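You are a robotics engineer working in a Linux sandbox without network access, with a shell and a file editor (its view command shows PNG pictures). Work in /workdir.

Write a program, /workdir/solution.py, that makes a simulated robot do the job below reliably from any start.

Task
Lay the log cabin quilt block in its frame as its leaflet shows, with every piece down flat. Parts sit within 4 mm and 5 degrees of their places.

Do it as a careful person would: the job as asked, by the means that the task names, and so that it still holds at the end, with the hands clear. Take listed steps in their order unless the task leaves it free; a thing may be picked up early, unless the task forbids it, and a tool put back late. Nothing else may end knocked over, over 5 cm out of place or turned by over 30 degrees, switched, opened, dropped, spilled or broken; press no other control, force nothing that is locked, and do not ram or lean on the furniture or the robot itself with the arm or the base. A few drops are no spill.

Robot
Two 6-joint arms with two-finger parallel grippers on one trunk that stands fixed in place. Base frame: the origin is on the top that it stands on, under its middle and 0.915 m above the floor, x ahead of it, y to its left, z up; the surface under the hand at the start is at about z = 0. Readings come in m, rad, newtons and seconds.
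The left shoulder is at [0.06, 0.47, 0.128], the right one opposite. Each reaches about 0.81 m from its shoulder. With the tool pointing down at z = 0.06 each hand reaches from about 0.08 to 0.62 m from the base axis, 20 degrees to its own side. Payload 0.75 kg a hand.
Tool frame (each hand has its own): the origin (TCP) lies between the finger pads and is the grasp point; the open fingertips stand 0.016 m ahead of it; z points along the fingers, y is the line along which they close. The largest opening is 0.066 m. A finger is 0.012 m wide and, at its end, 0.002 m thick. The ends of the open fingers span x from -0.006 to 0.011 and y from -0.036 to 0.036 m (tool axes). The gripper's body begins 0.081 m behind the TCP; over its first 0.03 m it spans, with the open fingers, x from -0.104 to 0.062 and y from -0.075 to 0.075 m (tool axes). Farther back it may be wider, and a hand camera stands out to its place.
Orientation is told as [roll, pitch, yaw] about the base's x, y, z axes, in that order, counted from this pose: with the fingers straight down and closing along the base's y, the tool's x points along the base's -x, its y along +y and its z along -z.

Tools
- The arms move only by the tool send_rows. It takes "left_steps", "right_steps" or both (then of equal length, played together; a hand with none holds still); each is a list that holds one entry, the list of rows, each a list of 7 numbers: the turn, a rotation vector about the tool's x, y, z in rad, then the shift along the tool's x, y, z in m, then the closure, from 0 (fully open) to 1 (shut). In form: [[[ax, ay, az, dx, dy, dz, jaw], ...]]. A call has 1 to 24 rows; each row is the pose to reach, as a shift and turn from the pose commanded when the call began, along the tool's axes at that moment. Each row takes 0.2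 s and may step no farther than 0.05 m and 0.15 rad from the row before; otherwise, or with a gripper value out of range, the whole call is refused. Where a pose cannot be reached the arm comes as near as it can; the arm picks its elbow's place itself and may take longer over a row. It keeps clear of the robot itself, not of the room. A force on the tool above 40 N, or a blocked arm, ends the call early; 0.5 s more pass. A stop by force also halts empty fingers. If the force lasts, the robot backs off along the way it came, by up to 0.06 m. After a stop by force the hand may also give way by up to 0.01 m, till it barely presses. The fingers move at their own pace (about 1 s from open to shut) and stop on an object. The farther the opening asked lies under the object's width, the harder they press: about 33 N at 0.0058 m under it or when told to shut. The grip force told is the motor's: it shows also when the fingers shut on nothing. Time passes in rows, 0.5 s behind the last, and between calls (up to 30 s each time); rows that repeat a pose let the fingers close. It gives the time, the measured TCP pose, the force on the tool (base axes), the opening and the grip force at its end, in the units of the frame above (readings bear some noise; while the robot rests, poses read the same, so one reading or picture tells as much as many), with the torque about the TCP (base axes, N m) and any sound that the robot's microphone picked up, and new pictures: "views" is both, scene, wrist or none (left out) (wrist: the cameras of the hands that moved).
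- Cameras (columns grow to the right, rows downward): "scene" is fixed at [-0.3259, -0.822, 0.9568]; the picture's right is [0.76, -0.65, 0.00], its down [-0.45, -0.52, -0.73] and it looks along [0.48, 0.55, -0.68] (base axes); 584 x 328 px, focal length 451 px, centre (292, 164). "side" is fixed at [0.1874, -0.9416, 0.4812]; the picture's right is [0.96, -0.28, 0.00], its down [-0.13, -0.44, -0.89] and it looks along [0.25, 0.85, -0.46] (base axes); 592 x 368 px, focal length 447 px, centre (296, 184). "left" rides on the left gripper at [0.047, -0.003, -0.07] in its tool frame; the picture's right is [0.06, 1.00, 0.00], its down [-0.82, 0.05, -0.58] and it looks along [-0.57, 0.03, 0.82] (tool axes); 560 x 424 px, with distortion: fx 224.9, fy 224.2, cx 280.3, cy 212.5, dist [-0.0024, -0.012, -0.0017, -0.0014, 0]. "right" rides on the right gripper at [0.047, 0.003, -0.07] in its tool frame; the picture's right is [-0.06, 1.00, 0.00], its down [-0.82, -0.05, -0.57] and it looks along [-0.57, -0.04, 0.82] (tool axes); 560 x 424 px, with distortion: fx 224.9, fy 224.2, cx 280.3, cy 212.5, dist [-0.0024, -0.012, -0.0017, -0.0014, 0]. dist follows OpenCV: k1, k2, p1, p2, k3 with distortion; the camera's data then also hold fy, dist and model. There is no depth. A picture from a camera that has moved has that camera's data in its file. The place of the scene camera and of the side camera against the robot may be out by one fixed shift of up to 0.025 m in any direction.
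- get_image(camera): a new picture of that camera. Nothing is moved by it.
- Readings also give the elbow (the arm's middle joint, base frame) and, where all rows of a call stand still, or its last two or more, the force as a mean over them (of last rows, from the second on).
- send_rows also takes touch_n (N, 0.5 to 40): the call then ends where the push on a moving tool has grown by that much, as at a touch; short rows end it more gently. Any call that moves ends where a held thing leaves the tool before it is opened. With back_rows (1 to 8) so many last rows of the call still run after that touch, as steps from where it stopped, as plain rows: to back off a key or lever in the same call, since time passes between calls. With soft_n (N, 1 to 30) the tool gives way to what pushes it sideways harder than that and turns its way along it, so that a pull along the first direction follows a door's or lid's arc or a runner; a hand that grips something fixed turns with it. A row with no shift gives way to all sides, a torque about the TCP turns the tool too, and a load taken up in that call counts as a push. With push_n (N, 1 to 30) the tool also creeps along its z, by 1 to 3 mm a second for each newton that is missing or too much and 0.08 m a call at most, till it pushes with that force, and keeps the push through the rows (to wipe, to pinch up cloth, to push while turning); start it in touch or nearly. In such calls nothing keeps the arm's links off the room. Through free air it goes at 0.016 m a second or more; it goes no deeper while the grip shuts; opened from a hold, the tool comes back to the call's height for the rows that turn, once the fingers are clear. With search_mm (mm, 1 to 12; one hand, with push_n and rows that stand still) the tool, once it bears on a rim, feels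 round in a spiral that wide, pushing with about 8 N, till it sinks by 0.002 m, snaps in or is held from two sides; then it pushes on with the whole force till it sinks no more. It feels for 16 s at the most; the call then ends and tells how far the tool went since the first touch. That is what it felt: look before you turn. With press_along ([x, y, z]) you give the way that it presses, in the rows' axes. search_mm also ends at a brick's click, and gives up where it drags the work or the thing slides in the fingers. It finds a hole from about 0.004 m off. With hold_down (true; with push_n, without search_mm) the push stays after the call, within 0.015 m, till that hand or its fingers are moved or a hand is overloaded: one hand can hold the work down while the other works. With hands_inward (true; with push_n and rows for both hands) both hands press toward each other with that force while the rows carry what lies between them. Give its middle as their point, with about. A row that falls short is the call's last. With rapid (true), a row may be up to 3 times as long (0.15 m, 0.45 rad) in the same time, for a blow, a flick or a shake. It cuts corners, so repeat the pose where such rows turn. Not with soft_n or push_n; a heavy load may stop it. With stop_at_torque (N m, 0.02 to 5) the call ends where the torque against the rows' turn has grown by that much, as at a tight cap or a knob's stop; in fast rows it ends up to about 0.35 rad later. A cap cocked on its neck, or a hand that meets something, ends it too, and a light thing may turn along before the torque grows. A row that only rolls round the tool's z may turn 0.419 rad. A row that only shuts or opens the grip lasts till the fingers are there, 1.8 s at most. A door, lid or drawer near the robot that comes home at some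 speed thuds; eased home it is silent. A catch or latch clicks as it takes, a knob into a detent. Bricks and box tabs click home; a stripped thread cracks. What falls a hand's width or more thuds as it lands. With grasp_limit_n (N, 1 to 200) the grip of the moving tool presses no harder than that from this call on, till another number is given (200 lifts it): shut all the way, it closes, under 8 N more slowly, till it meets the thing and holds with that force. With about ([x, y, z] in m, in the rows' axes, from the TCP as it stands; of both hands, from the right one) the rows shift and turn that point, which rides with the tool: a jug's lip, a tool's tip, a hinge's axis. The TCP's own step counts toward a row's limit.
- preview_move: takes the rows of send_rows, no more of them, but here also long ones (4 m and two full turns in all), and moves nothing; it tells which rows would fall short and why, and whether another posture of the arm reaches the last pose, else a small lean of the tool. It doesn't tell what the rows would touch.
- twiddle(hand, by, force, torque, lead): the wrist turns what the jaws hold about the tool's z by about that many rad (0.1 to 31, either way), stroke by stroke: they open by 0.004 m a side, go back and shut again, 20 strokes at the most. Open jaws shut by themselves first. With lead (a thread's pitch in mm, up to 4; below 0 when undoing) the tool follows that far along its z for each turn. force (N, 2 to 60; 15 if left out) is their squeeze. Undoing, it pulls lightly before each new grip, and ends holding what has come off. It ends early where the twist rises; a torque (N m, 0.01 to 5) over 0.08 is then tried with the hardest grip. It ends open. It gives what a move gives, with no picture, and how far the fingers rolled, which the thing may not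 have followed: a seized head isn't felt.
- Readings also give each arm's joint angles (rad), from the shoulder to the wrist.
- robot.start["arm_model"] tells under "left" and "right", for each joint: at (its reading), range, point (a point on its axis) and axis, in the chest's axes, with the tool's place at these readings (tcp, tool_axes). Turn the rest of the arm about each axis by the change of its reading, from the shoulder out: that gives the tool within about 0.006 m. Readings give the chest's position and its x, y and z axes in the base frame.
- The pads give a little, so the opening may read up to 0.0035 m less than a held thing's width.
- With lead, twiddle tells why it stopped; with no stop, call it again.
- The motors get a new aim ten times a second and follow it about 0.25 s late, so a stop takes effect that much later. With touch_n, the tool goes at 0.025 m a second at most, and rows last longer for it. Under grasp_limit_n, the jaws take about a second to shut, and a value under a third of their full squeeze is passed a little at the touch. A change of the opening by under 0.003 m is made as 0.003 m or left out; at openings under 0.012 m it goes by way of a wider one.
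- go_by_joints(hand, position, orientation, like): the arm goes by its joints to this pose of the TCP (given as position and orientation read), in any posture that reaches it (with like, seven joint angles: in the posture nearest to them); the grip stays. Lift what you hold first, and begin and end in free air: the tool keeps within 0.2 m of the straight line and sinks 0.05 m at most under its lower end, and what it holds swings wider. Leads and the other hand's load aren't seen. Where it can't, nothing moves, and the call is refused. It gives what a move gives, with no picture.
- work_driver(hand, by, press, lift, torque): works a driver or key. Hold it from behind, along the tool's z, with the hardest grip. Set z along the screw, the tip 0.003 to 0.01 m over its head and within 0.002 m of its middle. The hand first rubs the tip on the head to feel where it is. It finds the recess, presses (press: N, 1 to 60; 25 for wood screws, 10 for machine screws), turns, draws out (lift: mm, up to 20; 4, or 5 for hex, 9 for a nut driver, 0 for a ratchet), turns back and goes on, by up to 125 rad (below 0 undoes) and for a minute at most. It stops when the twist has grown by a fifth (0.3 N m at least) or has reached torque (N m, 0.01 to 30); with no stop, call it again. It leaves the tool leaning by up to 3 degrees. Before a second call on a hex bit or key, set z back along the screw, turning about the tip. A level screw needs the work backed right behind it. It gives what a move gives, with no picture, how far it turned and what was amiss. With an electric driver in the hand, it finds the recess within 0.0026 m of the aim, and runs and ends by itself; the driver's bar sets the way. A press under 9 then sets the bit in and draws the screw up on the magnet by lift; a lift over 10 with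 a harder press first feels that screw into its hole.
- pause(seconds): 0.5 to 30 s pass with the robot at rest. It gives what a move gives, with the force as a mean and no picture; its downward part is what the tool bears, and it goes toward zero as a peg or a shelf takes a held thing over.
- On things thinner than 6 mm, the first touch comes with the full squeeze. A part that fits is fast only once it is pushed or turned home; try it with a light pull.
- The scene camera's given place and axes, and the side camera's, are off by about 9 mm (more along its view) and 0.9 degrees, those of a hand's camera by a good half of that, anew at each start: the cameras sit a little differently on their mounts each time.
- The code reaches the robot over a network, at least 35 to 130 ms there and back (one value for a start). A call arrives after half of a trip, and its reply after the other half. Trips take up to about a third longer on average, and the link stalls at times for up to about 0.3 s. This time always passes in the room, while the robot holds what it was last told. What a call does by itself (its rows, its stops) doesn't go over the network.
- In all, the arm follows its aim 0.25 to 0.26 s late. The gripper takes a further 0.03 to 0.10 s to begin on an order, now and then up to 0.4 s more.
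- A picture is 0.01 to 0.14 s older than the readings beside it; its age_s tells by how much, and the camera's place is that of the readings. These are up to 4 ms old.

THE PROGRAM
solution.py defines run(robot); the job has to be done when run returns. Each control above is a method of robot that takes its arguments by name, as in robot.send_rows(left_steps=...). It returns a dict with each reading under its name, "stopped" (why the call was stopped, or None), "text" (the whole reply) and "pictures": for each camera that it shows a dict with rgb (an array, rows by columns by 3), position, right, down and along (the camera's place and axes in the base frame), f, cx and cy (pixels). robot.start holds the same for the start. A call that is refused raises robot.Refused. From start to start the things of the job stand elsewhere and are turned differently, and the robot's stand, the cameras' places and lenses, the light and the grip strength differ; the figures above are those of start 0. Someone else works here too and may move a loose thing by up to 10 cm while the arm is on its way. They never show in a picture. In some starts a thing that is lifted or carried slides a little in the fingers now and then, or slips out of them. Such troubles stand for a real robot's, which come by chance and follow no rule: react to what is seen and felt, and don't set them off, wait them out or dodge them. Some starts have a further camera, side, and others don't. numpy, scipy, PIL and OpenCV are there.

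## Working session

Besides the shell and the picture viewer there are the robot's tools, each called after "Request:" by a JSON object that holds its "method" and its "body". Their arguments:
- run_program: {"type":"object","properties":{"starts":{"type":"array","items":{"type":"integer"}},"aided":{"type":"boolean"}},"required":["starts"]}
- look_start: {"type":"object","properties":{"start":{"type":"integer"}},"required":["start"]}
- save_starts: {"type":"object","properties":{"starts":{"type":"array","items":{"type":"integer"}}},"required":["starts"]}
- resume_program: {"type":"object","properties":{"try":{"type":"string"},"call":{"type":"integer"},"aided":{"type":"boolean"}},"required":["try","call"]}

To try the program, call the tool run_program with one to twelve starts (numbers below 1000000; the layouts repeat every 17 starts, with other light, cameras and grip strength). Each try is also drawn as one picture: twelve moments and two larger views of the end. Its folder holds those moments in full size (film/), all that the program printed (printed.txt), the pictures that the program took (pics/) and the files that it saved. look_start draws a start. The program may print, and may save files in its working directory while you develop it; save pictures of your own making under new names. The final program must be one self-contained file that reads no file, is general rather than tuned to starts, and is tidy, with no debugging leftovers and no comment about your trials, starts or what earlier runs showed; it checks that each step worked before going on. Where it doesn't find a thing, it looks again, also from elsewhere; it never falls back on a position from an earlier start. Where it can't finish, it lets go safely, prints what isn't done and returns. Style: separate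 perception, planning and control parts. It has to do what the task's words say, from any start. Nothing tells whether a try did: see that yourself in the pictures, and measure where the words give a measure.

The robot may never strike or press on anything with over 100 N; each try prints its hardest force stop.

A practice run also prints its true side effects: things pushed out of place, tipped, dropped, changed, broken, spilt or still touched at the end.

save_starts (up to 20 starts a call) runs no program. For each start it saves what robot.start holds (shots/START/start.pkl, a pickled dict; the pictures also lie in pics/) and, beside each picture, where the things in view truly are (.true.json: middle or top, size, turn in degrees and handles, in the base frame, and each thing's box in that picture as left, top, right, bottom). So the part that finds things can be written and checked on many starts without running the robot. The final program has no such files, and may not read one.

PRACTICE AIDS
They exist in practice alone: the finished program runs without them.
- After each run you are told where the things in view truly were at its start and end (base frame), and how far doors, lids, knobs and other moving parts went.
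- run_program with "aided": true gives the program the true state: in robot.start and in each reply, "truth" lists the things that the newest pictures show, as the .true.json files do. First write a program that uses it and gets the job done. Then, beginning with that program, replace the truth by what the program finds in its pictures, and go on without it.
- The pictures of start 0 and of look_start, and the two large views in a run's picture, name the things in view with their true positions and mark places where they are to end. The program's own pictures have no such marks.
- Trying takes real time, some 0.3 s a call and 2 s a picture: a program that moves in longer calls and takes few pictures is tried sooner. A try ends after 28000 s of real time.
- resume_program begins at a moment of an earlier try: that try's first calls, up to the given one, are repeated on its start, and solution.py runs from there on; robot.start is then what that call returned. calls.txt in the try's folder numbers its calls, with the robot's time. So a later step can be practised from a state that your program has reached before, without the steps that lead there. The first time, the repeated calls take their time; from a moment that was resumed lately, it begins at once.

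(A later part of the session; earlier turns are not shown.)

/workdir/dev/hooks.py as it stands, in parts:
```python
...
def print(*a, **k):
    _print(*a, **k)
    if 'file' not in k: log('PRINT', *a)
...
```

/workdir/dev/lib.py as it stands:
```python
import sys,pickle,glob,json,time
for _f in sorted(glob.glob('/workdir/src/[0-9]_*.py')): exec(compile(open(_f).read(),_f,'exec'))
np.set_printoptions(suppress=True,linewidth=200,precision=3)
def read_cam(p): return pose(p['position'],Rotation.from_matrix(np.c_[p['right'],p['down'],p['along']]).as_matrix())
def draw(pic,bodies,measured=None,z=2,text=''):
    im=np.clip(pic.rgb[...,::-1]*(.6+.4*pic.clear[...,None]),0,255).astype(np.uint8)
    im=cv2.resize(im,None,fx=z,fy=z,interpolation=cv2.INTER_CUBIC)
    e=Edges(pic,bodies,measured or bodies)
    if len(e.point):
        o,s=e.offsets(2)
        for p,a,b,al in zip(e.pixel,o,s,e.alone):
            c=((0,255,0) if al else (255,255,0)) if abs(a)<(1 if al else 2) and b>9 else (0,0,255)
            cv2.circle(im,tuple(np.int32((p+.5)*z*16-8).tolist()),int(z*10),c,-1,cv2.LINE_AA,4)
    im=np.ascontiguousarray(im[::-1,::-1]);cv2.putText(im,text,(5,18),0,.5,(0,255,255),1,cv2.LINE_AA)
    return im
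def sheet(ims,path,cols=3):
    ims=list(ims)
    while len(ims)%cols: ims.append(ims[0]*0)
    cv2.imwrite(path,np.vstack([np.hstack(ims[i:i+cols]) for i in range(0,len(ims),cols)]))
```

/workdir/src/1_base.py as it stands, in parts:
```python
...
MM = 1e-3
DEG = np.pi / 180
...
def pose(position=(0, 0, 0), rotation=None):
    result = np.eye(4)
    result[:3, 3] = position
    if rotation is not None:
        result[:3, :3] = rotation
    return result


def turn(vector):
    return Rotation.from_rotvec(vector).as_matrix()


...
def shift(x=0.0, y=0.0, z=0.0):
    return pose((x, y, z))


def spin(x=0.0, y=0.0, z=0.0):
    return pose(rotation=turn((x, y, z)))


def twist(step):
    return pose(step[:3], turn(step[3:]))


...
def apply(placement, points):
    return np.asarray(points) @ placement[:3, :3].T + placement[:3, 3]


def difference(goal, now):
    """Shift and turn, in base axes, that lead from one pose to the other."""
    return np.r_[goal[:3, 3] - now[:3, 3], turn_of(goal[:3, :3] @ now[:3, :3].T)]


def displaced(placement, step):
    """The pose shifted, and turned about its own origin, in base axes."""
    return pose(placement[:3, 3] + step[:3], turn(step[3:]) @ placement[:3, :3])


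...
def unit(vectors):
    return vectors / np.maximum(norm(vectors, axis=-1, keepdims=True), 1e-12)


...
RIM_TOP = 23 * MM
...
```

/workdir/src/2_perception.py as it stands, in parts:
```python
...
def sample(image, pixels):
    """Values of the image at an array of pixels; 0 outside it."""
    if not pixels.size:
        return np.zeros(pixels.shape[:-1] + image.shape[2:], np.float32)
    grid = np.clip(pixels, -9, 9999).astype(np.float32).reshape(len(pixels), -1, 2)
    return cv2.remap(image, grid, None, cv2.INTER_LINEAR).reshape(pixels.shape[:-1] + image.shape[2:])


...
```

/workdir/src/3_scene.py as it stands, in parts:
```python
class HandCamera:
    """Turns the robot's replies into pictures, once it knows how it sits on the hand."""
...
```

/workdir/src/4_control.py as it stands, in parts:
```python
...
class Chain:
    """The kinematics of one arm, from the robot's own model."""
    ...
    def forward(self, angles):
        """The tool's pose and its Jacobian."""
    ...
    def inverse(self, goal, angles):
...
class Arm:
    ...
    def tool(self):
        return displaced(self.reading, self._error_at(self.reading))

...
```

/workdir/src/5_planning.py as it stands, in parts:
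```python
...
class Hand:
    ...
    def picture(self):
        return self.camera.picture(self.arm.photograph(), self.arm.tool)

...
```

View /workdir/v/o.jpg

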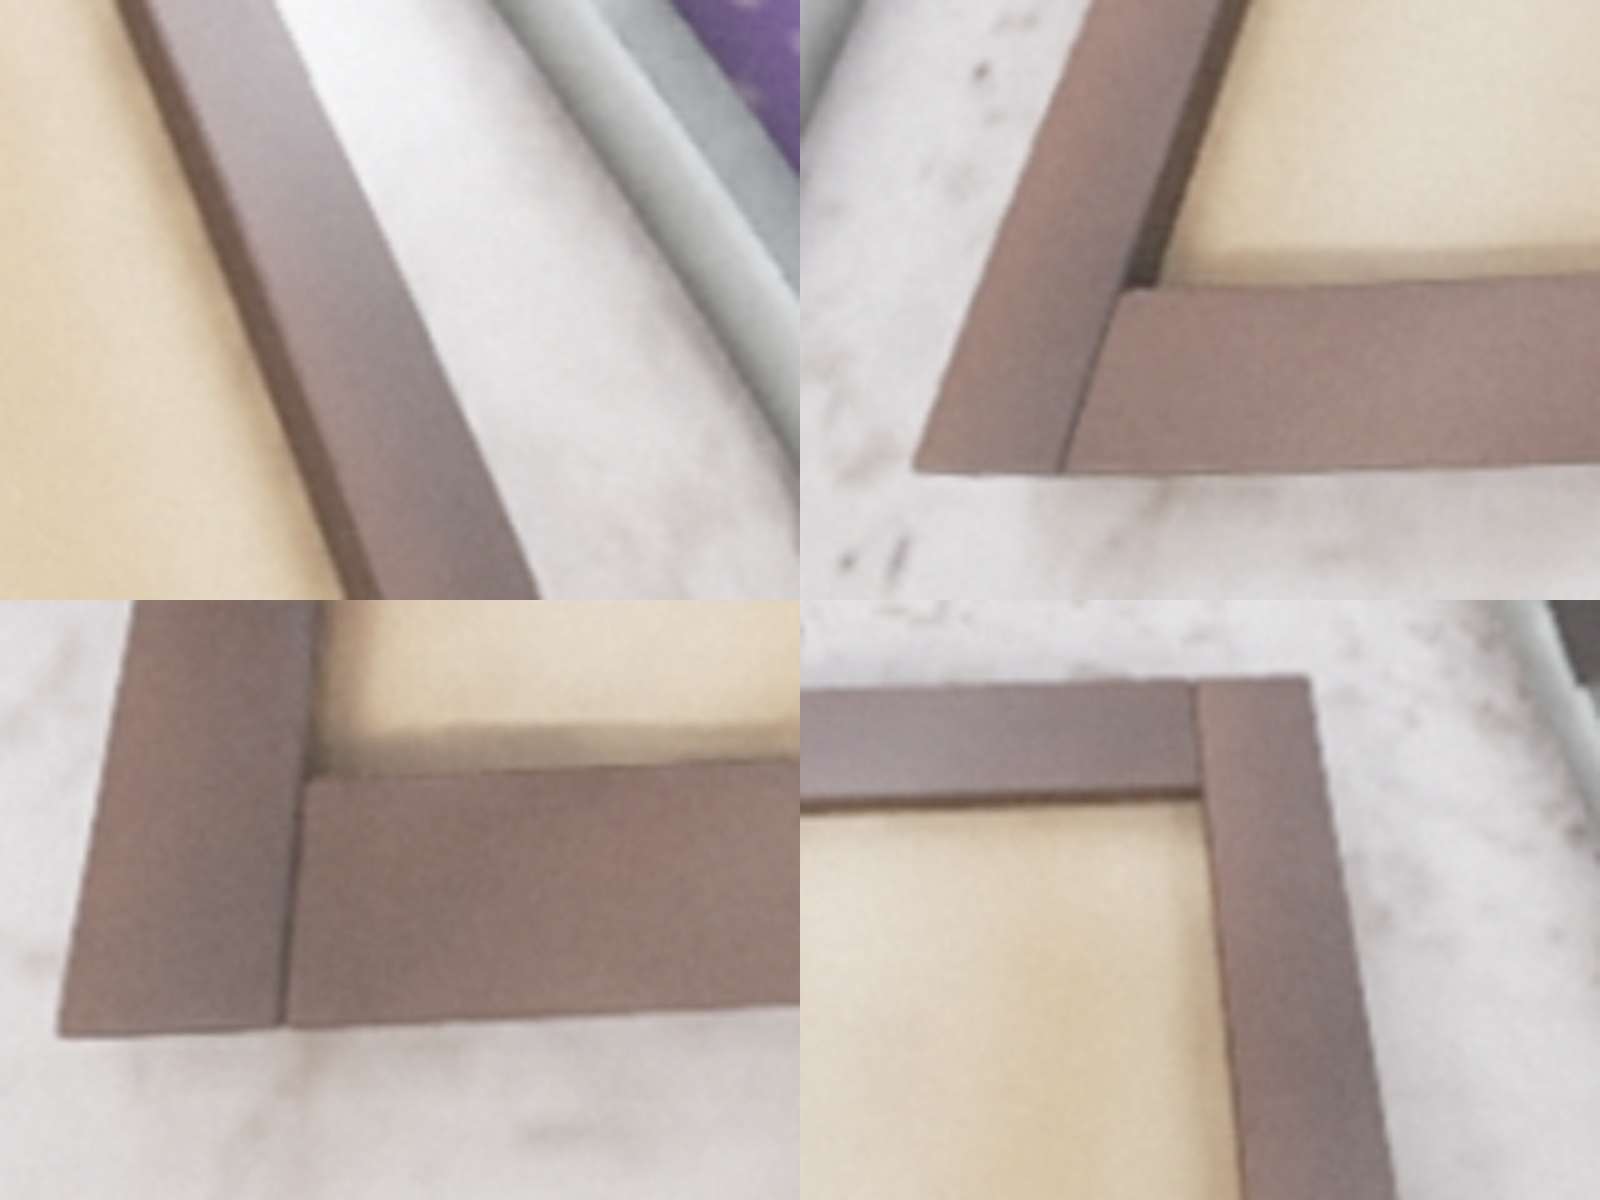

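```bash
cd /workdir && cat > dev/b3.py <<'EOF'
# measure only dark-to-bright rim boundaries; fit frame dims
exec(open('/workdir/dev/lib.py').read())
from scipy.optimize import least_squares
res=pickle.load(open('dev/b1.pkl','rb'))
def model(cam,side,kind,t,D):
    """points for boundary samples; D=(inner,outer,floor,r)"""
    inner,outer,floor,r=D
    c,s=np.cos(side*np.pi/2),np.sin(side*np.pi/2)
    eu=cam[0,3]*c+cam[1,3]*s; ez=cam[2,3]
    sg=np.where(kind==0,1.,-1.)       # 0 outer, 1 inner
    wall=np.where(kind==0,outer,inner)
    sees=(eu-wall)*sg>0
    cu=wall-sg*r; cz=RIM_TOP-r
    du,dz=eu-cu,ez-cz; d=np.hypot(du,dz)
    u=np.where(sees,wall,cu+sg*r*dz/d); z=np.where(sees,floor,cz-sg*r*du/d)
    return np.c_[u*c-t*s,u*s+t*c,z],np.c_[-s,c,0*s],sees,sg[:,None]*np.c_[c,s,0*s]
def proj(cam,P,f,c):
    q=apply(inv(cam),P); return q[:,:2]/np.maximum(q[:,2:],1e-3)*f+c,q[:,2]
def measure(pic,cam,D,reach):
    side,kind,t=[a.ravel() for a in np.meshgrid(np.arange(4),np.arange(2),np.arange(-112,113,3)*MM,indexing='ij')]
    k=(kind==0)|(abs(t)<.092); side,kind,t=side[k],kind[k],t[k]
    P,T,sees,O=model(cam,side,kind,t,D)
    px,z=proj(cam,P,pic.focal,pic.centre); al=proj(cam,P+T*3*MM,pic.focal,pic.centre)[0]-px
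    n=unit(al[:,::-1]*(1,-1)); o=proj(cam,P+O*MM,pic.focal,pic.centre)[0]-px; n*=np.sign((n*o).sum(1))[:,None]
    steps=np.arange(-reach-1,reach+1.01,.25); line=px[:,None]+n[:,None]*steps[:,None]; a=unit(al)[:,None]
    g=pic.rgb.mean(2); prof=np.mean([sample(g,line+a*k) for k in (-1,0,1)],0); cl=sample(pic.clear,line).min(1)>.99
    sl=prof[:,8:]-prof[:,:-8]; st=steps[4:-4]; b=np.clip(sl.argmax(1),2,len(st)-3); R=np.arange(len(b))
    y0,y1,y2=sl[R,b-2],sl[R,b],sl[R,b+2]; off=st[b]+.5*np.clip((y2-y0)/(2*np.maximum(2*y1-y0-y2,1e-3)),-1,1)
    k=cl&(z>.02)&(y1>25)&(abs(off)<reach-.4)
    return dict(side=side[k],kind=kind[k],t=t[k],pix=(px+n*off[:,None])[k],n=n[k],sees=sees[k],w=np.minimum(norm(al,axis=1),6)[k]/6,stg=y1[k])
def resid(cam,m,D,f,c,bias=0,k1=0):
    P,T,_,_=model(cam,m['side'],m['kind'],m['t'],D); px,_=proj(cam,P,f,c)
    px=c+(px-c)*(1+k1*(((px-c)/f)**2).sum(1,keepdims=True))
    return ((m['pix']-px)*m['n']).sum(1)-bias
if __name__=='__main__':
    D=np.array([100.25,118.25,16,1.5])*MM
    for (st,sd),v in res.items():
        start,out=pickle.load(open(f'runs/012_start{st}/out.pkl','rb')); rs=[o for o in out if o['side']==sd][1:]
        hc=HandCamera(sd,start); hc.mount=v['mount']
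        for o,l in zip(rs,v['L']):
            pic=hc.picture(o['r'],pose()); cam=cam0=l['cam']
            for reach in (7,4,3):
                m=measure(pic,cam,D,reach)
                x=least_squares(lambda x:np.r_[resid(displaced(cam0,x),m,D,pic.focal,pic.centre)*np.sqrt(m['w']),x/np.array([.02]*3+[.1]*3)],difference(cam,cam0),loss='soft_l1',f_scale=.5,x_scale=.001).x
                cam=displaced(cam0,x)
            l['cam2'],l['m']=cam,m; r=resid(cam,m,D,pic.focal,pic.centre)
            if st==0: print(sd,len(r),'rms',np.median(abs(r)).round(2),x/np.array([MM]*3+[DEG]*3))
    pickle.dump(res,open('dev/b3.pkl','wb'))
EOF
time python3 dev/b3.py
```

```text
left 403 rms 0.19 [-4.371  3.832 -5.521 -0.799 -0.832  0.007]
left 323 rms 0.22 [ 0.778 -1.332  3.444  0.33   0.693  0.028]
left 313 rms 0.28 [ 0.084 -0.829 -0.301  0.093 -0.006 -0.03 ]
left 165 rms 0.13 [-1.053  2.917 -0.037 -1.204 -0.002  0.006]
left 255 rms 0.19 [-0.314 -0.554 -0.813  0.238 -0.163  0.007]
left 139 rms 0.06 [ 4.192  1.905 -2.078 -0.664  0.881 -0.287]
left 353 rms 0.26 [-0.747  0.244 -2.201 -0.01  -0.207 -0.048]
left 301 rms 0.1 [ 2.452 -0.27  -2.555 -0.198  0.196 -0.14 ]
left 400 rms 0.24 [-0.339  1.503 -0.928 -0.313 -0.102 -0.021]
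left 317 rms 0.43 [ 1.702 -0.521 -0.059  0.129  0.17  -0.088]
left 308 rms 0.19 [ 2.957 -5.769  7.026  1.367  1.36   0.236]
right 477 rms 0.22 [ 0.018  0.008 -1.795 -0.011  0.    -0.016]
right 335 rms 0.2 [ 1.078  4.469  3.158 -1.252  0.647 -0.12 ]
right 386 rms 0.33 [ 0.031 -0.225 -0.427  0.203  0.014 -0.09 ]
right 397 rms 0.38 [ 0.055 -2.714  1.585  0.622  0.305  0.095]
right 229 rms 0.36 [-0.573 -4.402  2.67   1.094  0.473  0.272]
right 304 rms 0.29 [ 0.128 -1.243  0.056  0.309  0.073 -0.024]
right 209 rms 0.63 [-1.274  6.031  0.343 -1.646 -0.327 -0.356]
right 377 rms 0.41 [-6.902  0.494  4.041 -0.707 -1.783 -0.264]
right 386 rms 0.45 [ 0.458 -0.483 -0.222  0.007  0.288 -0.083]
right 405 rms 0.4 [ 3.723 -0.221  2.213 -0.319  0.866  0.082]
right 289 rms 0.36 [-0.943 -0.147  1.234 -0.322 -0.549 -0.168]
right 385 rms 0.35 [ 2.508 -1.639 -2.141  0.329  0.454  0.178]
right 324 rms 0.1 [-2.132 -2.315  4.754 -0.337  0.047 -0.071]
right 372 rms 0.34 [ 0.407 -0.878 -1.286  0.239  0.059 -0.101]
right 179 rms 0.12 [-1.277 -3.539 -2.881  1.101 -0.711  0.455]
right 462 rms 0.34 [-0.918 -2.631 -1.743  0.504 -0.229 -0.032]
right 337 rms 0.17 [-0.42   0.823 -0.745 -0.217 -0.152  0.028]
real	0m13.549s
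user	0m14.025s
sys	0m0.392s
```

```bash
cd /workdir && cat > dev/b4.py <<'EOF'
__name__='x'
exec(open('/workdir/dev/b3.py').read())
res=pickle.load(open('dev/b3.pkl','rb'))
names='inner outer floor r bias fx fy cx cy k1'.split()
g0=np.array([100.25,118.25,16,1.5,0,0,0,0,0,0]); 
def R(l,cam,g): return resid(cam,l['m'],g[:4]*MM,l['focal']*(1+g[5:7]/100),l['centre']+g[7:9],g[4],g[9]/100)
def solve(Ls,free,g=g0):
    g=g.copy(); cams=[l['cam2'] for l in Ls]
    for it in range(7):
        H=np.zeros((len(free),)*2); b=np.zeros(len(free)); rs=[]; keep=[]
        for i,l in enumerate(Ls):
            r=R(l,cams[i],g); Jc=np.array([(R(l,displaced(cams[i],e*1e-5),g)-r)/1e-5 for e in np.eye(6)]).T
            Jg=np.array([(R(l,cams[i],g+np.eye(10)[k]*1e-3)-r)/1e-3 for k in free]).T
            w=l['m']['w']/(1+(r/.4)**2)
            A=Jc.T@(Jc*w[:,None])+np.eye(6)*10; B=Jc.T@(Jg*w[:,None]); a=Jc.T@(w*r)
            H+=Jg.T@(Jg*w[:,None])-B.T@inv(A)@B; b+=Jg.T@(w*r)-B.T@inv(A)@a; keep.append((A,B,a)); rs.append(r)
        d=-np.linalg.solve(H+1e-6*np.eye(len(free)),b); g[free]+=d
        for i,(A,B,a) in enumerate(keep): cams[i]=displaced(cams[i],-inv(A)@(a+B@d))
    return g,cams,np.median(abs(np.concatenate(rs)))
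if 1:
  al=[l for v in res.values() for l in v['L']]
  for free in ([0,2,3],[0,2,3,4],[0,2,3,4,5,6],[0,2,3,4,5,6,7,8,9]):
    g,cams,m=solve(al,free); print(dict(zip(names,g.round(2).tolist())),round(m,3))
  for k,v in res.items():
    g,cams,m=solve(v['L'],[0,2,3,4,5,6,7,8,9]); print(k,g.round(2),round(m,3))
EOF
time python3 dev/b4.py
```

```text
{'inner': 100.59, 'outer': 118.25, 'floor': 16.13, 'r': 2.67, 'bias': 0.0, 'fx': 0.0, 'fy': 0.0, 'cx': 0.0, 'cy': 0.0, 'k1': 0.0} 0.118
{'inner': 100.56, 'outer': 118.25, 'floor': 16.08, 'r': 2.69, 'bias': -0.03, 'fx': 0.0, 'fy': 0.0, 'cx': 0.0, 'cy': 0.0, 'k1': 0.0} 0.118
{'inner': 100.46, 'outer': 118.25, 'floor': 15.86, 'r': 3.25, 'bias': -0.04, 'fx': -2.15, 'fy': -3.48, 'cx': 0.0, 'cy': 0.0, 'k1': 0.0} 0.112
{'inner': 100.43, 'outer': 118.25, 'floor': 16.75, 'r': 2.9, 'bias': -0.05, 'fx': -9.69, 'fy': -7.68, 'cx': -0.52, 'cy': -22.89, 'k1': 0.02} 0.111
(0, 'left') [100.48 118.25  16.4    3.2    0.04  -7.4   -7.34   0.23 -13.11  -0.03] 0.093
(0, 'right') [100.4  118.25  13.46   4.38  -0.1   13.04   1.84  -0.68  51.13  -0.04] 0.106
(1, 'left') [100.45 118.25  17.18   2.82   0.01 -11.78  -9.64   0.16 -27.57   0.03] 0.117
(1, 'right') [100.41 118.25  16.38   2.55  -0.13  -2.74  -3.37  -0.57  -3.4   -0.02] 0.109
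(2, 'left') [100.3  118.25  17.59   3.2   -0.07 -17.53 -13.34   0.01 -43.75  -0.02] 0.111
(2, 'right') [100.41 118.25  15.75   2.94  -0.11   1.02  -0.47  -0.56   5.18  -0.02] 0.098
(3, 'left') [100.5  118.25  16.81   3.39   0.06 -10.75  -8.29  -0.31 -26.26   0.06] 0.096
(3, 'right') [100.51 118.25  13.59   4.2   -0.01  12.67   2.61  -0.73  47.43   0.  ] 0.102
(4, 'left') [100.38 118.25  17.38   3.19  -0.06 -16.42 -12.5    0.12 -41.37   0.06] 0.111
(4, 'right') [100.45 118.25  15.9    3.17  -0.04  -2.07  -1.98  -0.7   -4.78  -0.  ] 0.1
(5, 'left') [100.64 118.25  15.78   3.36   0.1   -1.46  -5.24   0.28   6.54  -0.03] 0.106
(5, 'right') [100.37 118.25  15.54   4.1   -0.07  -4.92  -4.54  -0.79  -9.58  -0.04] 0.112
real	0m15.262s
user	0m15.366s
sys	0m0.076s
```

```bash
cd /workdir && sed -i 's/^if 1:/if not globals().get("LIB"):/' dev/b4.py && cat > dev/b5.py <<'EOF'
LIB=1
exec(open('/workdir/dev/b4.py').read())
al=[l for v in res.values() for l in v['L']]
g,cams,m=solve(al,[0,2,3]);print(g,m)
rows=[]
for l,cam in zip(al,cams):
    l['cam2']=cam
    m=l['m'];r=R(l,cam,g);P,T,sees,O=model(cam,m['side'],m['kind'],m['t'],g[:4]*MM)
    ray=cam[:3,3]-P; ang=np.degrees(np.arctan2((ray*O).sum(1),ray[:,2])); nn=unit(np.cross(ray,T)); nn*=np.sign((nn*O).sum(1))[:,None]
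    gain=((proj(cam,P+nn*MM,l['focal'],l['centre'])[0]-proj(cam,P,l['focal'],l['centre'])[0])*m['n']).sum(1)
    rows.append(np.c_[m['kind'],ang,r,r/gain,gain,m['side']])
rows=np.vstack(rows)
for kind in (0,1):
    for a in range(-80,80,10):
        k=(rows[:,0]==kind)&(rows[:,1]>=a)&(rows[:,1]<a+10)
        if k.sum()>30: print(kind,a,k.sum(),'px %.2f mm %.2f  mad %.2f'%(np.median(rows[k,2]),np.median(rows[k,3]),np.median(abs(rows[k,2]-np.median(rows[k,2])))), 'by side',[round(float(np.median(rows[k&(rows[:,5]==s),3])),2) if (k&(rows[:,5]==s)).sum()>20 else None for s in range(4)])
pickle.dump(res,open('dev/b5.pkl','wb'))
EOF
time python3 dev/b5.py
```

```text
[100.587 118.25   16.125   2.67    0.      0.      0.      0.      0.      0.   ] 0.11833693926076069
0 -70 1631 px -0.05 mm -0.05  mad 0.15 by side [-0.0, -0.06, None, -0.16]
0 -60 3749 px -0.02 mm -0.02  mad 0.13 by side [-0.03, -0.03, None, 0.04]
0 -50 2843 px -0.06 mm -0.08  mad 0.11 by side [-0.12, -0.0, 0.03, -0.07]
0 -40 2429 px 0.03 mm 0.02  mad 0.11 by side [-0.0, 0.03, 0.07, 0.02]
0 -30 3545 px 0.02 mm 0.02  mad 0.09 by side [0.04, 0.02, 0.02, -0.01]
0 -20 3324 px 0.04 mm 0.03  mad 0.10 by side [0.09, 0.03, 0.03, 0.01]
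0 -10 4908 px 0.04 mm 0.02  mad 0.11 by side [None, 0.1, 0.02, -0.01]
0 0 3985 px -0.04 mm -0.02  mad 0.16 by side [None, 0.19, -0.02, -0.06]
0 10 644 px -0.02 mm -0.02  mad 0.11 by side [None, -0.01, None, -0.04]
0 20 831 px -0.07 mm -0.08  mad 0.10 by side [None, -0.08, None, 0.03]
0 30 186 px -0.05 mm -0.07  mad 0.07 by side [None, None, None, -0.07]
0 40 491 px -0.06 mm -0.09  mad 0.10 by side [None, -0.09, None, -0.09]
1 -50 599 px -0.05 mm -0.07  mad 0.06 by side [None, -0.06, None, -0.09]
1 -40 184 px -0.15 mm -0.13  mad 0.10 by side [None, -0.13, None, None]
1 -30 683 px -0.09 mm -0.10  mad 0.11 by side [None, -0.16, None, -0.04]
1 -20 1853 px -0.09 mm -0.05  mad 0.11 by side [None, -0.01, -0.06, -0.09]
1 -10 3961 px 0.02 mm 0.01  mad 0.13 by side [None, 0.15, 0.01, -0.02]
1 0 4176 px 0.07 mm 0.05  mad 0.15 by side [0.03, 0.13, 0.05, -0.07]
1 10 2260 px 0.06 mm 0.04  mad 0.10 by side [0.03, 0.04, 0.08, -0.1]
1 20 2687 px 0.00 mm 0.00  mad 0.09 by side [0.02, -0.01, 0.07, -0.09]
1 30 2872 px -0.05 mm -0.05  mad 0.11 by side [-0.13, 0.02, 0.02, -0.03]
1 40 1778 px -0.04 mm -0.03  mad 0.10 by side [-0.04, -0.06, -0.03, -0.02]
1 50 3389 px -0.02 mm -0.02  mad 0.13 by side [-0.02, -0.01, None, -0.13]
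1 60 1263 px -0.01 mm -0.01  mad 0.11 by side [0.02, 0.03, None, -0.11]
real	0m3.733s
user	0m3.670s
sys	0m0.112s
```

```bash
cd /workdir && python3 -c "
import pickle
s,o=pickle.load(open('runs/012_start0/out.pkl','rb'))
r=o[3]['r'];print({k:v for k,v in r['pictures']['left'].items() if k!='rgb'}); print(r['left_position'],r['left_orientation'],r['left_joint angles'])
"
cat > dev/b6.py <<'EOF'
LIB=1
exec(open('/workdir/dev/b4.py').read())
res=pickle.load(open('dev/b5.pkl','rb'))
G=np.array([100.55,118.25,16.1,2.67,0,0,0,0,0,0])
U=np.array([MM]*3+[DEG]*3)
for (st,sd),v in res.items():
    v['chain']=ch=Chain(v['start'],sd)
    for l in v['L']:
        l['q']=ch.inverse(l['rd'],np.array(l['r'][sd+'_joint angles'])[Chain.JOINTS]); l['J']=ch.forward(l['q'])[1]
        cam=l['cam2']; r=R(l,cam,G); Jc=np.array([(R(l,displaced(cam,e*1e-5),G)-r)/1e-5 for e in np.eye(6)]).T
        m=l['m']; e=m['side']*2+m['kind']; cnt=np.bincount(e,m['w'])[e]
        w=m['w']/(1+(r/.4)**2)/(.2**2+cnt*.08**2); l['A']=Jc.T@(Jc*w[:,None]); l['cam2']=displaced(cam,-inv(l['A']+np.eye(6)*100)@Jc.T@(w*r))
        l['S']=np.linalg.cholesky(l['A']+np.eye(6)*1e-3).T
def links(ch,q):
    M=np.eye(4);P=[];A=[]
    for p,a,Rm in zip(ch.points,ch.axes,turn(ch.axes*(q-ch.rest)[:,None])):
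        P.append(apply(M,p));A.append(M[:3,:3]@a);M=M@pose(p-Rm@p,Rm)
    return np.array(P),np.array(A),M@ch.tool
def torque(ch,q):
    P,A,T=links(ch,q); masses=[((P[1]+P[2])/2,1.,2),((P[2]+P[4])/2,.8,3),(apply(T,[0,0,-.1]),.9,6)]
    t=np.zeros(6)
    for c,m,n in masses:
        for j in range(n): t[j]+=A[j]@np.cross(c-P[j],[0,0,-9.81*m])
    return t
def fit(v,parts,verbose=False):
    ch=v['chain'];L=v['L']
    pri=dict(frame=[.03,.03,.1],fz=[.01],ftilt=[.02,.02],dq=[.04]*6,grav=[.02]*6,gain=[.02]*6,mount=[.001]*3+[.01]*3,tool=[.005]*3+[.02]*3,scale=[.01],back=[.005]*6)
    sig=np.concatenate([pri[p] for p in parts]); idx=np.cumsum([0]+[len(pri[p]) for p in parts])
    tq=[torque(ch,l['q']) for l in L]; q0=np.mean([l['q'] for l in L],0)
    dirs=[np.zeros(6)]+[np.sign(b['q']-a['q']) for a,b in zip(L,L[1:])]
    def pred(x):
        d={p:np.zeros(len(s)) for p,s in pri.items()}; d.update({p:(x*sig)[a:b] for p,a,b in zip(parts,idx,idx[1:])})
        F=v['frame']@shift(*d['frame'][:2],d['fz'][0])@spin(*d['ftilt'],d['frame'][2]); out=[]
        for l,t,dr in zip(L,tq,dirs):
            T=ch.forward(l['q']+d['dq']+d['grav']*t+d['gain']*(l['q']-q0)+d['back']*dr)[0]@twist(d['tool'])
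            c=inv(F)@T@v['mount']@twist(d['mount']); c[:3,3]*=1+d['scale'][0]; out.append(c)
        return out,d
    def f(x): return np.concatenate([l['S']@difference(c,l['cam2']) for l,c in zip(L,pred(x)[0])]+[x])
    s=least_squares(f,np.zeros(len(sig))); cams,d=pred(s.x)
    chi=(s.fun[:-len(sig)]**2).mean()
    if verbose:
        for l,c in zip(L,cams):
            pw=(np.array([.0003]*3+[.001]*3)*4)**-2
            dd=inv(l['A']+np.diag(pw))@l['A']@difference(l['cam2'],c)
            print('   ',(difference(displaced(c,dd)@inv(v['mount']),c@inv(v['mount']))/U).round(2),round(norm(l['S']@difference(c,l['cam2'])),1))
    return chi,d
if __name__=='x' and not globals().get('LIB2'):
  for parts in (['frame','dq'],['frame','dq','mount'],['frame','dq','grav'],['frame','dq','grav','mount'],['frame','dq','grav','mount','scale'],['frame','dq','grav','mount','fz','ftilt'],['frame','dq','grav','mount','gain'],['frame','dq','grav','mount','back'],['frame','dq','grav','tool','scale']):
    print(parts,np.array([np.sqrt(fit(v,parts)[0]) for v in res.values()]).round(1))
EOF
time python3 dev/b6.py
```

```text
{'position': array([ 0.1496, -0.0377,  0.1671]), 'right': array([-0.0653,  0.9974, -0.0299]), 'down': array([0.8027, 0.0702, 0.5921]), 'along': array([ 0.5927,  0.0146, -0.8052]), 'f': 224.9, 'cx': 280.3, 'cy': 212.5, 'fy': 224.2, 'dist': array([-0.0024, -0.012 , -0.0017, -0.0014,  0.    ]), 'model': 'radial', 'age_s': 0.051}
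[0.1991, -0.0368, 0.0978] [-0.028, -0.023, 0.007] [1.309, 0.616, 0.0, 1.093, -0.016, 1.401, 1.316]
['frame', 'dq'] [ 9.2 18.8 17.6 17.6 10.5 22.5 19.6 18.5  8.  19.9  9.5 20.9]
['frame', 'dq', 'mount'] [ 3.8  2.8 15.   2.3  5.1  3.  16.9  4.3  3.2  4.9  5.3  5.4]
['frame', 'dq', 'grav'] [ 8.1 17.4 17.  16.4  9.8 20.6 19.5 17.5  6.9 19.   8.5 19.8]
['frame', 'dq', 'grav', 'mount'] [ 3.7  2.7 14.9  2.2  4.9  2.8 16.2  4.   3.   4.7  5.2  5.2]
['frame', 'dq', 'grav', 'mount', 'scale'] [ 2.8  2.7 14.8  2.2  4.8  2.8 16.2  4.   2.9  4.7  4.9  5.1]
['frame', 'dq', 'grav', 'mount', 'fz', 'ftilt'] [ 2.   2.2 14.7  2.   4.8  2.  15.9  2.2  2.6  3.3  4.7  3.4]
['frame', 'dq', 'grav', 'mount', 'gain'] [ 2.7  2.6 14.6  2.   4.4  2.5 15.8  3.8  2.8  4.3  3.8  4.9]
['frame', 'dq', 'grav', 'mount', 'back'] [ 3.4  2.6 14.2  1.9  4.7  2.7 15.4  3.7  2.2  4.2  4.8  5.1]
['frame', 'dq', 'grav', 'tool', 'scale'] [ 2.8  2.7 14.8  2.2  4.8  2.8 16.2  4.   2.9  4.7  4.9  5.1]
real	1m3.123s
user	1m2.542s
sys	0m0.093s
```

```bash
cd /workdir && cat > dev/b7.py <<'EOF'
LIB2=1
exec(open('/workdir/dev/b6.py').read())
for k in [(0,'left'),(0,'right'),(1,'left'),(1,'right'),(2,'left'),(5,'right')]:
    print(k); chi,d=fit(res[k],['frame','dq','grav','mount','fz','ftilt'],True)
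    print(round(chi**.5,1),{p:(d[p]*1000).round(1).tolist() for p in ['frame','dq','grav','mount','fz','ftilt']})
EOF
time python3 dev/b7.py
```

```text
(0, 'left')
    [ 0.19 -0.4   0.84  0.12  0.11  0.07] 3.1
    [-0.05 -0.12  1.47  0.16  0.25 -0.01] 7.8
    [ 0.24 -0.43  0.33  0.16  0.07 -0.06] 5.7
    [ 0.28 -0.15 -0.04  0.03  0.08  0.05] 3.5
    [ 0.02 -0.13  0.21  0.08  0.05  0.03] 2.3
    [-0.55  0.4   1.55  0.07  0.15  0.02] 4.2
    [-0.24 -0.29  0.21  0.12  0.03  0.09] 3.5
    [ 0.67 -0.49  0.38  0.09  0.19  0.16] 5.7
    [ 0.39 -0.14  0.64  0.07  0.14  0.06] 4.7
    [ 0.41 -0.05 -0.44 -0.07  0.16 -0.01] 3.6
    [-0.13 -0.28  0.9   0.18  0.09  0.  ] 6.9
2.0 {'frame': [-4.9, -4.3, -20.3], 'dq': [-9.7, -17.1, 9.2, 21.2, -0.6, -30.6], 'grav': [0.0, 0.5, 1.1, 4.3, -4.5, -0.1], 'mount': [0.8, -3.4, -1.7, -3.0, -1.1, -4.4], 'fz': [6.3], 'ftilt': [-9.4, 6.8]}
(0, 'right')
    [-0.13  0.4   0.52 -0.04 -0.02 -0.03] 4.9
    [ 0.12  0.35  0.38 -0.18  0.08  0.03] 3.8
    [-0.02  0.29 -0.16 -0.09 -0.02 -0.04] 4.6
    [-0.1   0.13  0.42  0.03  0.03  0.02] 7.4
    [-0.18 -0.27  0.29  0.11  0.11  0.08] 3.8
    [ 0.05 -0.2   0.11 -0.09 -0.02 -0.03] 8.4
    [ 0.5   0.01 -0.22  0.04  0.25  0.12] 5.2
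    [-0.31 -0.    0.43 -0.06 -0.15  0.02] 3.0
    [ 0.04  0.14  0.01  0.01 -0.01  0.01] 5.1
    [ 0.26 -0.27  0.35  0.04  0.16 -0.02] 6.3
    [ 0.47 -0.04  1.64 -0.41  0.07 -0.02] 6.8
    [ 0.25 -0.03 -0.25  0.08  0.12 -0.01] 4.1
    [-0.26 -0.42  0.46 -0.08  0.07 -0.05] 6.1
    [ 0.57  0.21  0.41 -0.05  0.11  0.03] 5.1
    [-0.06  0.03  0.49  0.04  0.09  0.03] 1.9
    [-0.03  0.31  0.13 -0.1   0.05 -0.01] 5.6
    [ 0.02  0.46  0.4  -0.13  0.07 -0.04] 4.5
2.2 {'frame': [3.2, 1.2, -30.5], 'dq': [6.4, -11.4, 1.4, -38.5, -19.7, 26.8], 'grav': [-0.0, 0.1, -0.1, 7.5, 36.9, 0.0], 'mount': [-0.1, -2.3, -3.0, -1.4, -0.2, 5.7], 'fz': [5.7], 'ftilt': [7.8, -6.9]}
(1, 'left')
    [-0.17 -0.47  0.25  0.04  0.03  0.24] 7.6
    [-0.21 -0.01  0.53 -0.22  0.15  0.16] 7.1
    [-0.13 -0.2  -0.72 -0.12 -0.18  0.22] 17.7
    [-0.14  0.12 -0.9  -0.1  -0.09  0.29] 8.5
    [-0.23  0.3  -0.62 -0.27 -0.13  0.15] 8.8
    [-0.22  0.55  0.97  0.04  0.14  0.27] 8.5
    [ 1.03 -0.31 -0.64  0.    0.12  0.25] 23.5
    [ 0.18 -0.39  0.49  0.09  0.51  0.38] 8.9
    [-12.06   8.16  18.32   1.27   0.11  -0.92] 98.8
    [-8.31  0.82 16.65  2.71  0.21  1.1 ] 55.6
    [-0.63 -0.42  0.52  0.05 -0.05  0.28] 9.2
14.7 {'frame': [-5.0, -8.8, -32.5], 'dq': [-14.6, 2.8, 4.9, 13.7, 8.0, -37.8], 'grav': [0.0, -0.0, -1.9, 166.3, 57.9, -0.0], 'mount': [-3.1, -2.3, -1.7, 4.1, -1.3, 16.8], 'fz': [-1.0], 'ftilt': [1.0, 9.0]}
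(1, 'right')
    [-0.18  0.18  0.97  0.01  0.03 -0.02] 6.3
    [-0.02  0.44  0.63 -0.17  0.16 -0.09] 4.8
    [ 0.11  0.29  0.18 -0.13  0.08  0.03] 5.0
    [ 0.07  0.19 -0.01 -0.03 -0.02 -0.01] 4.2
    [ 0.03 -0.19  0.39  0.1   0.08  0.08] 3.4
    [ 0.05 -0.1  -0.15 -0.06 -0.02 -0.11] 8.2
    [ 0.21  0.05 -0.11 -0.01  0.1  -0.01] 2.4
    [-0.63  0.02  0.34 -0.07 -0.21 -0.05] 4.6
    [-0.22  0.04 -0.05  0.02 -0.14  0.02] 6.2
    [ 0.32 -0.11  0.28 -0.04  0.14  0.02] 4.4
    [ 0.17  0.1   0.63 -0.18 -0.    0.01] 4.0
    [-0.22 -0.44 -0.01  0.05  0.05  0.05] 7.9
    [-0.23 -0.05  0.24 -0.02 -0.15  0.05] 2.8
    [ 0.17 -0.04  0.21 -0.03  0.05 -0.05] 3.4
    [-0.46  0.17  0.91  0.03 -0.    0.01] 3.4
    [-0.03  0.3   0.43 -0.05 -0.    0.  ] 5.4
    [ 0.07  0.5   0.48 -0.19  0.11 -0.05] 3.3
2.0 {'frame': [-1.6, 4.3, 49.4], 'dq': [-10.2, 4.3, -11.0, 17.7, 5.9, -54.0], 'grav': [0.0, -0.2, 1.0, -43.6, -13.8, 0.1], 'mount': [-0.4, -3.6, -1.8, -5.3, 3.5, 0.2], 'fz': [-0.2], 'ftilt': [-1.1, -1.6]}
(2, 'left')
    [ 0.51 -1.2   1.04  0.24  0.16  0.08] 6.5
    [-0.04 -0.6   1.59  0.09  0.33 -0.02] 10.4
    [ 0.18 -0.39  0.65  0.2   0.07 -0.05] 7.6
    [-0.09 -0.04  0.16  0.1  -0.02 -0.01] 3.4
    [ 0.12 -0.22  0.47  0.11  0.11 -0.05] 4.9
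    [-0.94  0.56  2.73  0.11  0.23 -0.  ] 6.6
    [ 0.24 -0.91  0.91  0.4   0.01 -0.02] 6.4
    [ 0.71  7.69  0.07 -0.94  0.27 -0.34] 28.2
    [ 0.42 -0.9   0.75  0.17  0.16  0.02] 8.1
    [-0.07 -0.61 -0.19  0.19 -0.07 -0.03] 11.6
    [ 0.09  0.23  1.07  0.22  0.17 -0.02] 14.0
4.8 {'frame': [-4.8, -2.4, 25.9], 'dq': [-1.4, -40.8, 2.4, 43.5, 2.9, 23.4], 'grav': [0.0, 1.2, 2.3, 14.1, -57.5, -0.0], 'mount': [1.3, -4.0, -1.8, -2.4, -1.6, -8.6], 'fz': [10.3], 'ftilt': [-10.9, -4.7]}
(5, 'right')
    [ 0.18  0.07  0.36 -0.    0.04 -0.02] 2.3
    [ 0.25  0.4   0.42 -0.1   0.13 -0.06] 7.8
    [-0.    0.23  0.09 -0.11  0.05  0.02] 4.2
    [ 0.31 -0.06  0.29  0.05  0.15 -0.02] 4.8
    [ 0.46 -0.26  0.2   0.03  0.2   0.12] 7.4
    [ 0.06 -0.09  0.17 -0.09  0.05 -0.06] 4.7
    [ 0.78  0.28 -0.29 -0.06  0.22  0.08] 7.0
    [-0.29 -0.11  0.34  0.12 -0.11 -0.05] 7.3
    [ 0.09 -0.21 -0.29  0.15  0.    0.04] 8.3
    [-1.01  0.61 -1.   -0.67 -0.46 -0.04] 19.8
    [-0.11  0.15  0.09 -0.12  0.    0.01] 5.2
    [-0.24 -0.57 -0.1   0.23 -0.    0.01] 7.7
    [-0.06  3.23 -0.51 -0.46 -0.09 -0.22] 11.8
    [ 0.5   0.27  0.06 -0.06  0.1   0.01] 4.1
    [ 0.03  0.05  0.34  0.    0.18 -0.05] 2.9
    [ 0.25  0.16  0.21 -0.01  0.08 -0.06] 3.9
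    [-0.13  0.38  0.68 -0.11  0.16  0.01] 11.6
3.4 {'frame': [-8.2, -1.0, 13.8], 'dq': [-7.5, 11.4, 2.4, 29.7, 18.4, -18.5], 'grav': [-0.0, -0.2, -0.8, -3.2, -69.7, -0.0], 'mount': [-0.7, -2.2, -2.2, 2.9, 3.6, 4.1], 'fz': [-1.9], 'ftilt': [-1.0, 11.0]}
real	0m6.584s
user	0m6.529s
sys	0m0.156s
```

```bash
cd /workdir && cat > dev/b8.py <<'EOF'
LIB2=1
exec(open('/workdir/dev/b6.py').read())
PRI=dict(frame=[.03,.03,.1],fz=[.01],ftilt=[.02,.02],dq=[.04]*6,grav=[.02]*6,gain=[.02]*6,mount=[.005]*3+[.01]*3,scale=[.01],back=[.005]*6,len=[.003]*4,axis=[.01]*12)
def fk(ch,q,d):
    M=np.eye(4); up=ch.points[2]-ch.points[1]; fo=ch.points[4]-ch.points[2]
    off=np.zeros((7,3)); off[2:]+=unit(up)*d['len'][0]; off[3:]+=unit(fo)*d['len'][1]; off[6]+=ch.tool[:3,2]*d['len'][2]; off[1:]+=np.cross(ch.axes[1],ch.axes[0])*d['len'][3]
    ax=ch.axes.copy()
    for j in range(6):
        a=unit(np.cross(ax[j],[.3,.5,.8])); ax[j]=unit(ax[j]+a*d['axis'][2*j]+np.cross(ax[j],a)*d['axis'][2*j+1])
    for p,Rm in zip(ch.points+off[:6],turn(ax*(q-ch.rest)[:,None])): M=M@pose(p-Rm@p,Rm)
    return M@pose(off[6])@ch.tool
def fit(v,parts,verbose=False,skip=()):
    ch=v['chain'];L=v['L']
    sig=np.concatenate([PRI[p] for p in parts]); idx=np.cumsum([0]+[len(PRI[p]) for p in parts])
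    tq=[torque(ch,l['q']) for l in L]; q0=np.mean([l['q'] for l in L],0)
    dirs=[np.zeros(6)]+[np.sign(b['q']-a['q']) for a,b in zip(L,L[1:])]
    def pred(x):
        d={p:np.zeros(len(s)) for p,s in PRI.items()}; d.update({p:(x*sig)[a:b] for p,a,b in zip(parts,idx,idx[1:])})
        F=v['frame']@shift(*d['frame'][:2],d['fz'][0])@spin(*d['ftilt'],d['frame'][2]); out=[]
        for l,t,dr in zip(L,tq,dirs):
            T=fk(ch,l['q']+d['dq']+d['grav']*t+d['gain']*(l['q']-q0)+d['back']*dr,d)
            c=inv(F)@T@twist(d['mount'])@v['mount']; c[:3,3]*=1+d['scale'][0]; out.append(c)
        return out,d
    def f(x): return np.concatenate([w*l['S']@difference(c,l['cam2']) for w,l,c in zip(W,L,pred(x)[0])]+[x])
    W=np.ones(len(L)); x=np.zeros(len(sig))
    for it in range(3):
        x=least_squares(f,x,max_nfev=6).x; cams,d=pred(x)
        n=np.array([norm(l['S']@difference(c,l['cam2'])) for l,c in zip(L,cams)]); W=1/np.sqrt(1+(n/np.median(n)/1.5)**4)
    if verbose:
        for l,c in zip(L,cams):
            pw=(np.array([.0003]*3+[.001]*3)*4)**-2
            dd=inv(l['A']+np.diag(pw))@l['A']@difference(l['cam2'],c)
            print('   ',(difference(displaced(c,dd)@inv(v['mount']),c@inv(v['mount']))/U).round(2),round(norm(l['S']@difference(c,l['cam2'])),1))
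    return np.median(n),d,cams
def info(l):
    cam=l['cam2']
    for _ in range(3):
        r=R(l,cam,G); Jc=np.array([(R(l,displaced(cam,e*1e-5),G)-r)/1e-5 for e in np.eye(6)]).T
        m=l['m']; e=m['side']*2+m['kind']; cnt=np.bincount(e,m['w'])[e]
        w=m['w']/(1+(r/.4)**2)/(.2**2+cnt*.08**2); l['A']=Jc.T@(Jc*w[:,None]); cam=displaced(cam,-inv(l['A']+np.eye(6)*100)@Jc.T@(w*r))
    l['cam2']=cam; l['S']=np.linalg.cholesky(l['A']+np.eye(6)*1e-3).T
if not globals().get('LIB3'):
  for (st,sd),v in res.items():
    start,out=pickle.load(open(f'runs/012_start{st}/out.pkl','rb')); rs=[o for o in out if o['side']==sd][1:]
    hc=HandCamera(sd,start); hc.mount=v['mount']; pics=[hc.picture(o['r'],pose()) for o in rs]
    for reach in (5,3):
        n,d,cams=fit(v,['frame','dq','mount','fz','ftilt'])
        for l,c,p in zip(v['L'],cams,pics): l['m']=measure(p,c,G[:4]*MM,reach); l['cam2']=c; info(l)
    n,d,cams=fit(v,['frame','dq','mount','fz','ftilt'])
    print(st,sd,round(n,1),{p:(d[p]*1000).round(1).tolist() for p in ['dq','mount','fz','ftilt']})
    del v['chain']
  pickle.dump(res,open('dev/b5.pkl','wb'))
EOF
time python3 dev/b8.py
```

```text
0 left 3.6 {'dq': [-9.8, -0.6, 7.2, 21.5, 1.1, -25.6], 'mount': [3.7, 0.4, 1.6, 3.5, -3.4, 1.6], 'fz': [-0.1], 'ftilt': [-2.2, 8.9]}
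0 right 4.7 {'dq': [6.5, -10.7, -0.3, -38.8, -19.5, 29.7], 'mount': [3.5, 0.0, -7.9, -3.0, -2.0, 1.9], 'fz': [12.8], 'ftilt': [8.1, -7.5]}
1 left 4.0 {'dq': [-13.5, -2.7, 2.0, 11.4, 12.6, -46.9], 'mount': [3.4, 0.0, -2.6, 1.5, 1.5, 2.9], 'fz': [4.2], 'ftilt': [-0.9, 5.7]}
1 right 4.3 {'dq': [-10.2, -1.4, -6.6, 17.0, 6.9, -52.6], 'mount': [3.7, 0.2, 11.4, -2.2, -5.5, -3.3], 'fz': [-9.5], 'ftilt': [1.4, -2.8]}
2 left 4.4 {'dq': [-0.7, 3.9, 0.6, 39.4, -3.0, 28.2], 'mount': [3.4, 0.1, -1.1, 1.1, 4.6, -1.8], 'fz': [-5.0], 'ftilt': [10.5, -0.4]}
2 right 5.1 {'dq': [-5.1, 5.4, -4.0, 19.2, -0.6, -5.2], 'mount': [3.6, -0.1, 0.4, -3.1, -1.7, -0.3], 'fz': [-0.5], 'ftilt': [-0.6, 5.0]}
3 left 6.6 {'dq': [-18.6, -8.3, -3.1, 36.1, 10.4, -51.3], 'mount': [2.9, -0.3, -4.8, 2.8, 0.2, 3.2], 'fz': [12.7], 'ftilt': [-9.0, 4.4]}
3 right 4.5 {'dq': [-11.7, 5.7, 4.2, 26.9, -47.8, -37.8], 'mount': [3.5, 0.3, 2.2, -2.4, -2.3, -2.4], 'fz': [-3.7], 'ftilt': [-0.1, 9.7]}
4 left 4.4 {'dq': [-3.6, -13.4, -1.2, 66.3, 13.0, 29.9], 'mount': [3.6, -0.0, -0.5, 2.3, -6.2, -1.9], 'fz': [4.5], 'ftilt': [-1.9, -6.7]}
4 right 5.9 {'dq': [-6.5, -11.2, -3.2, 24.2, 29.8, -28.9], 'mount': [3.7, -0.0, -12.3, -1.7, -3.9, -1.8], 'fz': [15.9], 'ftilt': [3.3, -8.4]}
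5 left 3.7 {'dq': [-9.3, -2.4, 3.6, 70.9, 43.4, 8.6], 'mount': [3.1, 0.0, -0.9, 3.2, -2.2, -0.5], 'fz': [0.8], 'ftilt': [2.9, 7.8]}
5 right 5.3 {'dq': [-7.7, 4.8, 0.7, 30.4, 17.9, -16.3], 'mount': [3.3, -0.1, 8.6, -4.9, 1.0, -1.0], 'fz': [-9.1], 'ftilt': [0.8, 8.6]}
real	1m44.128s
user	1m44.327s
sys	0m0.534s
```

```bash
cd /workdir && cat > dev/b9.py <<'EOF'
LIB3=1
exec(open('/workdir/dev/b8.py').read())
import sys
base=['frame','dq','mount']
for extra in eval(sys.argv[1]):
    o=[fit(v,base+extra) for v in res.values()]
    print(extra,np.array([a[0] for a in o]).round(1))
    for p in extra: 
        a=np.array([x[1][p] for x in o])*1000; print('    ',p,'mean',a.mean(0).round(1),'sd',a.std(0).round(1))
EOF
export OMP_NUM_THREADS=1; (time python3 dev/b9.py "[[],['grav'],['len'],['scale']]" > v/a.txt) & (python3 dev/b9.py "[['axis'],['back'],['gain'],['fz','ftilt']]" > v/b.txt); wait; cat v/a.txt v/b.txt
```

```text
[] [6.2 5.  6.5 5.2 4.6 7.5 6.1 9.9 6.2 9.6 5.2 9.7]
['grav'] [7.5 4.6 4.4 4.6 4.3 6.7 5.9 9.6 6.5 9.1 5.2 8.7]
     grav mean [  0.    0.1   0.5 -13.2  -6.4  -0. ] sd [ 0.   0.3  1.5 34.2 40.3  0.1]
['len'] [6.4 4.4 6.5 5.3 4.2 7.4 6.7 9.8 6.9 9.8 5.9 9.7]
     len mean [ 0.9  0.   0.2 -0.4] sd [1.1 0.4 0.2 0.8]
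['scale'] [6.8 4.5 6.2 5.4 4.4 7.3 6.  9.7 6.9 9.6 5.3 9.8]
     scale mean [1.7] sd [2.]
['axis'] [4.1 4.5 3.9 4.4 3.5 4.3 4.9 4.6 3.8 4.4 3.5 5. ]
     axis mean [ 3.2  2.   0.8 -2.8  0.8 -2.5 -0.4  7.5  2.1 -1.1 -4.2  4.8] sd [ 6.1  5.3  5.2  5.8  4.9  6.2 14.6 10.   4.5  3.7  4.7  3. ]
['back'] [ 4.7  4.7  4.3  4.5  4.6  6.2  5.9  8.7  5.6  7.8  4.6 10.1]
     back mean [-0.   0.1  0.2  0.   0.3 -0.1] sd [0.1 0.3 0.3 0.2 0.4 0.6]
['gain'] [7.4 4.5 5.1 4.9 3.8 6.7 5.5 8.8 7.  8.1 5.1 9.2]
     gain mean [ 2.9  2.1 -0.4 15.1 -1.6  0.1] sd [ 7.2  5.5  1.7 39.7  3.2  1.1]
['fz', 'ftilt'] [3.7 4.7 4.  4.4 4.5 5.2 6.6 4.6 4.4 5.9 3.8 5.3]
     fz mean [1.9] sd [8.1]
     ftilt mean [1. 2.] sd [4.8 6.6]
real	1m35.071s
user	1m34.086s
sys	0m0.116s
```

```bash
cd /workdir
ls runs/011_start0/pics | grep left.png | tr '\n' ' '; cat > dev/b2.py <<'EOF'
exec(open('/workdir/dev/lib.py').read())
start,out=pickle.load(open(f'runs/012_start0/out.pkl','rb'))
rs=[o for o in out if o['side']=='right'][1:]
ls=[o for o in out if o['side']=='left'][1:]
def crop(im,x0,y0,x1,y1,z=5):
    im=im[::-1,::-1,::-1][y0:y1,x0:x1]
    im=(255*(im/255.)**.8).astype(np.uint8)
    return cv2.resize(im,None,fx=z,fy=z,interpolation=cv2.INTER_CUBIC)
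P=lambda o:o['r']['pictures'][o['side']]['rgb']
sheet([crop(P(rs[14]),400,210,560,330),crop(P(rs[14]),400,290,560,410),crop(P(rs[3]),10,230,170,350),crop(P(rs[12]),220,270,380,390)],'v/o.jpg',2)
EOF
python3 dev/b2.py
```

```text
000_left.png 007_left.png 009_left.png 021_left.png 031_left.png 039_left.png 047_left.png 055_left.png 063_left.png 067_left.png 070_left.png 076_left.png 080_left.png 082_left.png 085_left.png 087_left.png 089_left.png 092_left.png 096_left.png 099_left.png 101_left.png 
```

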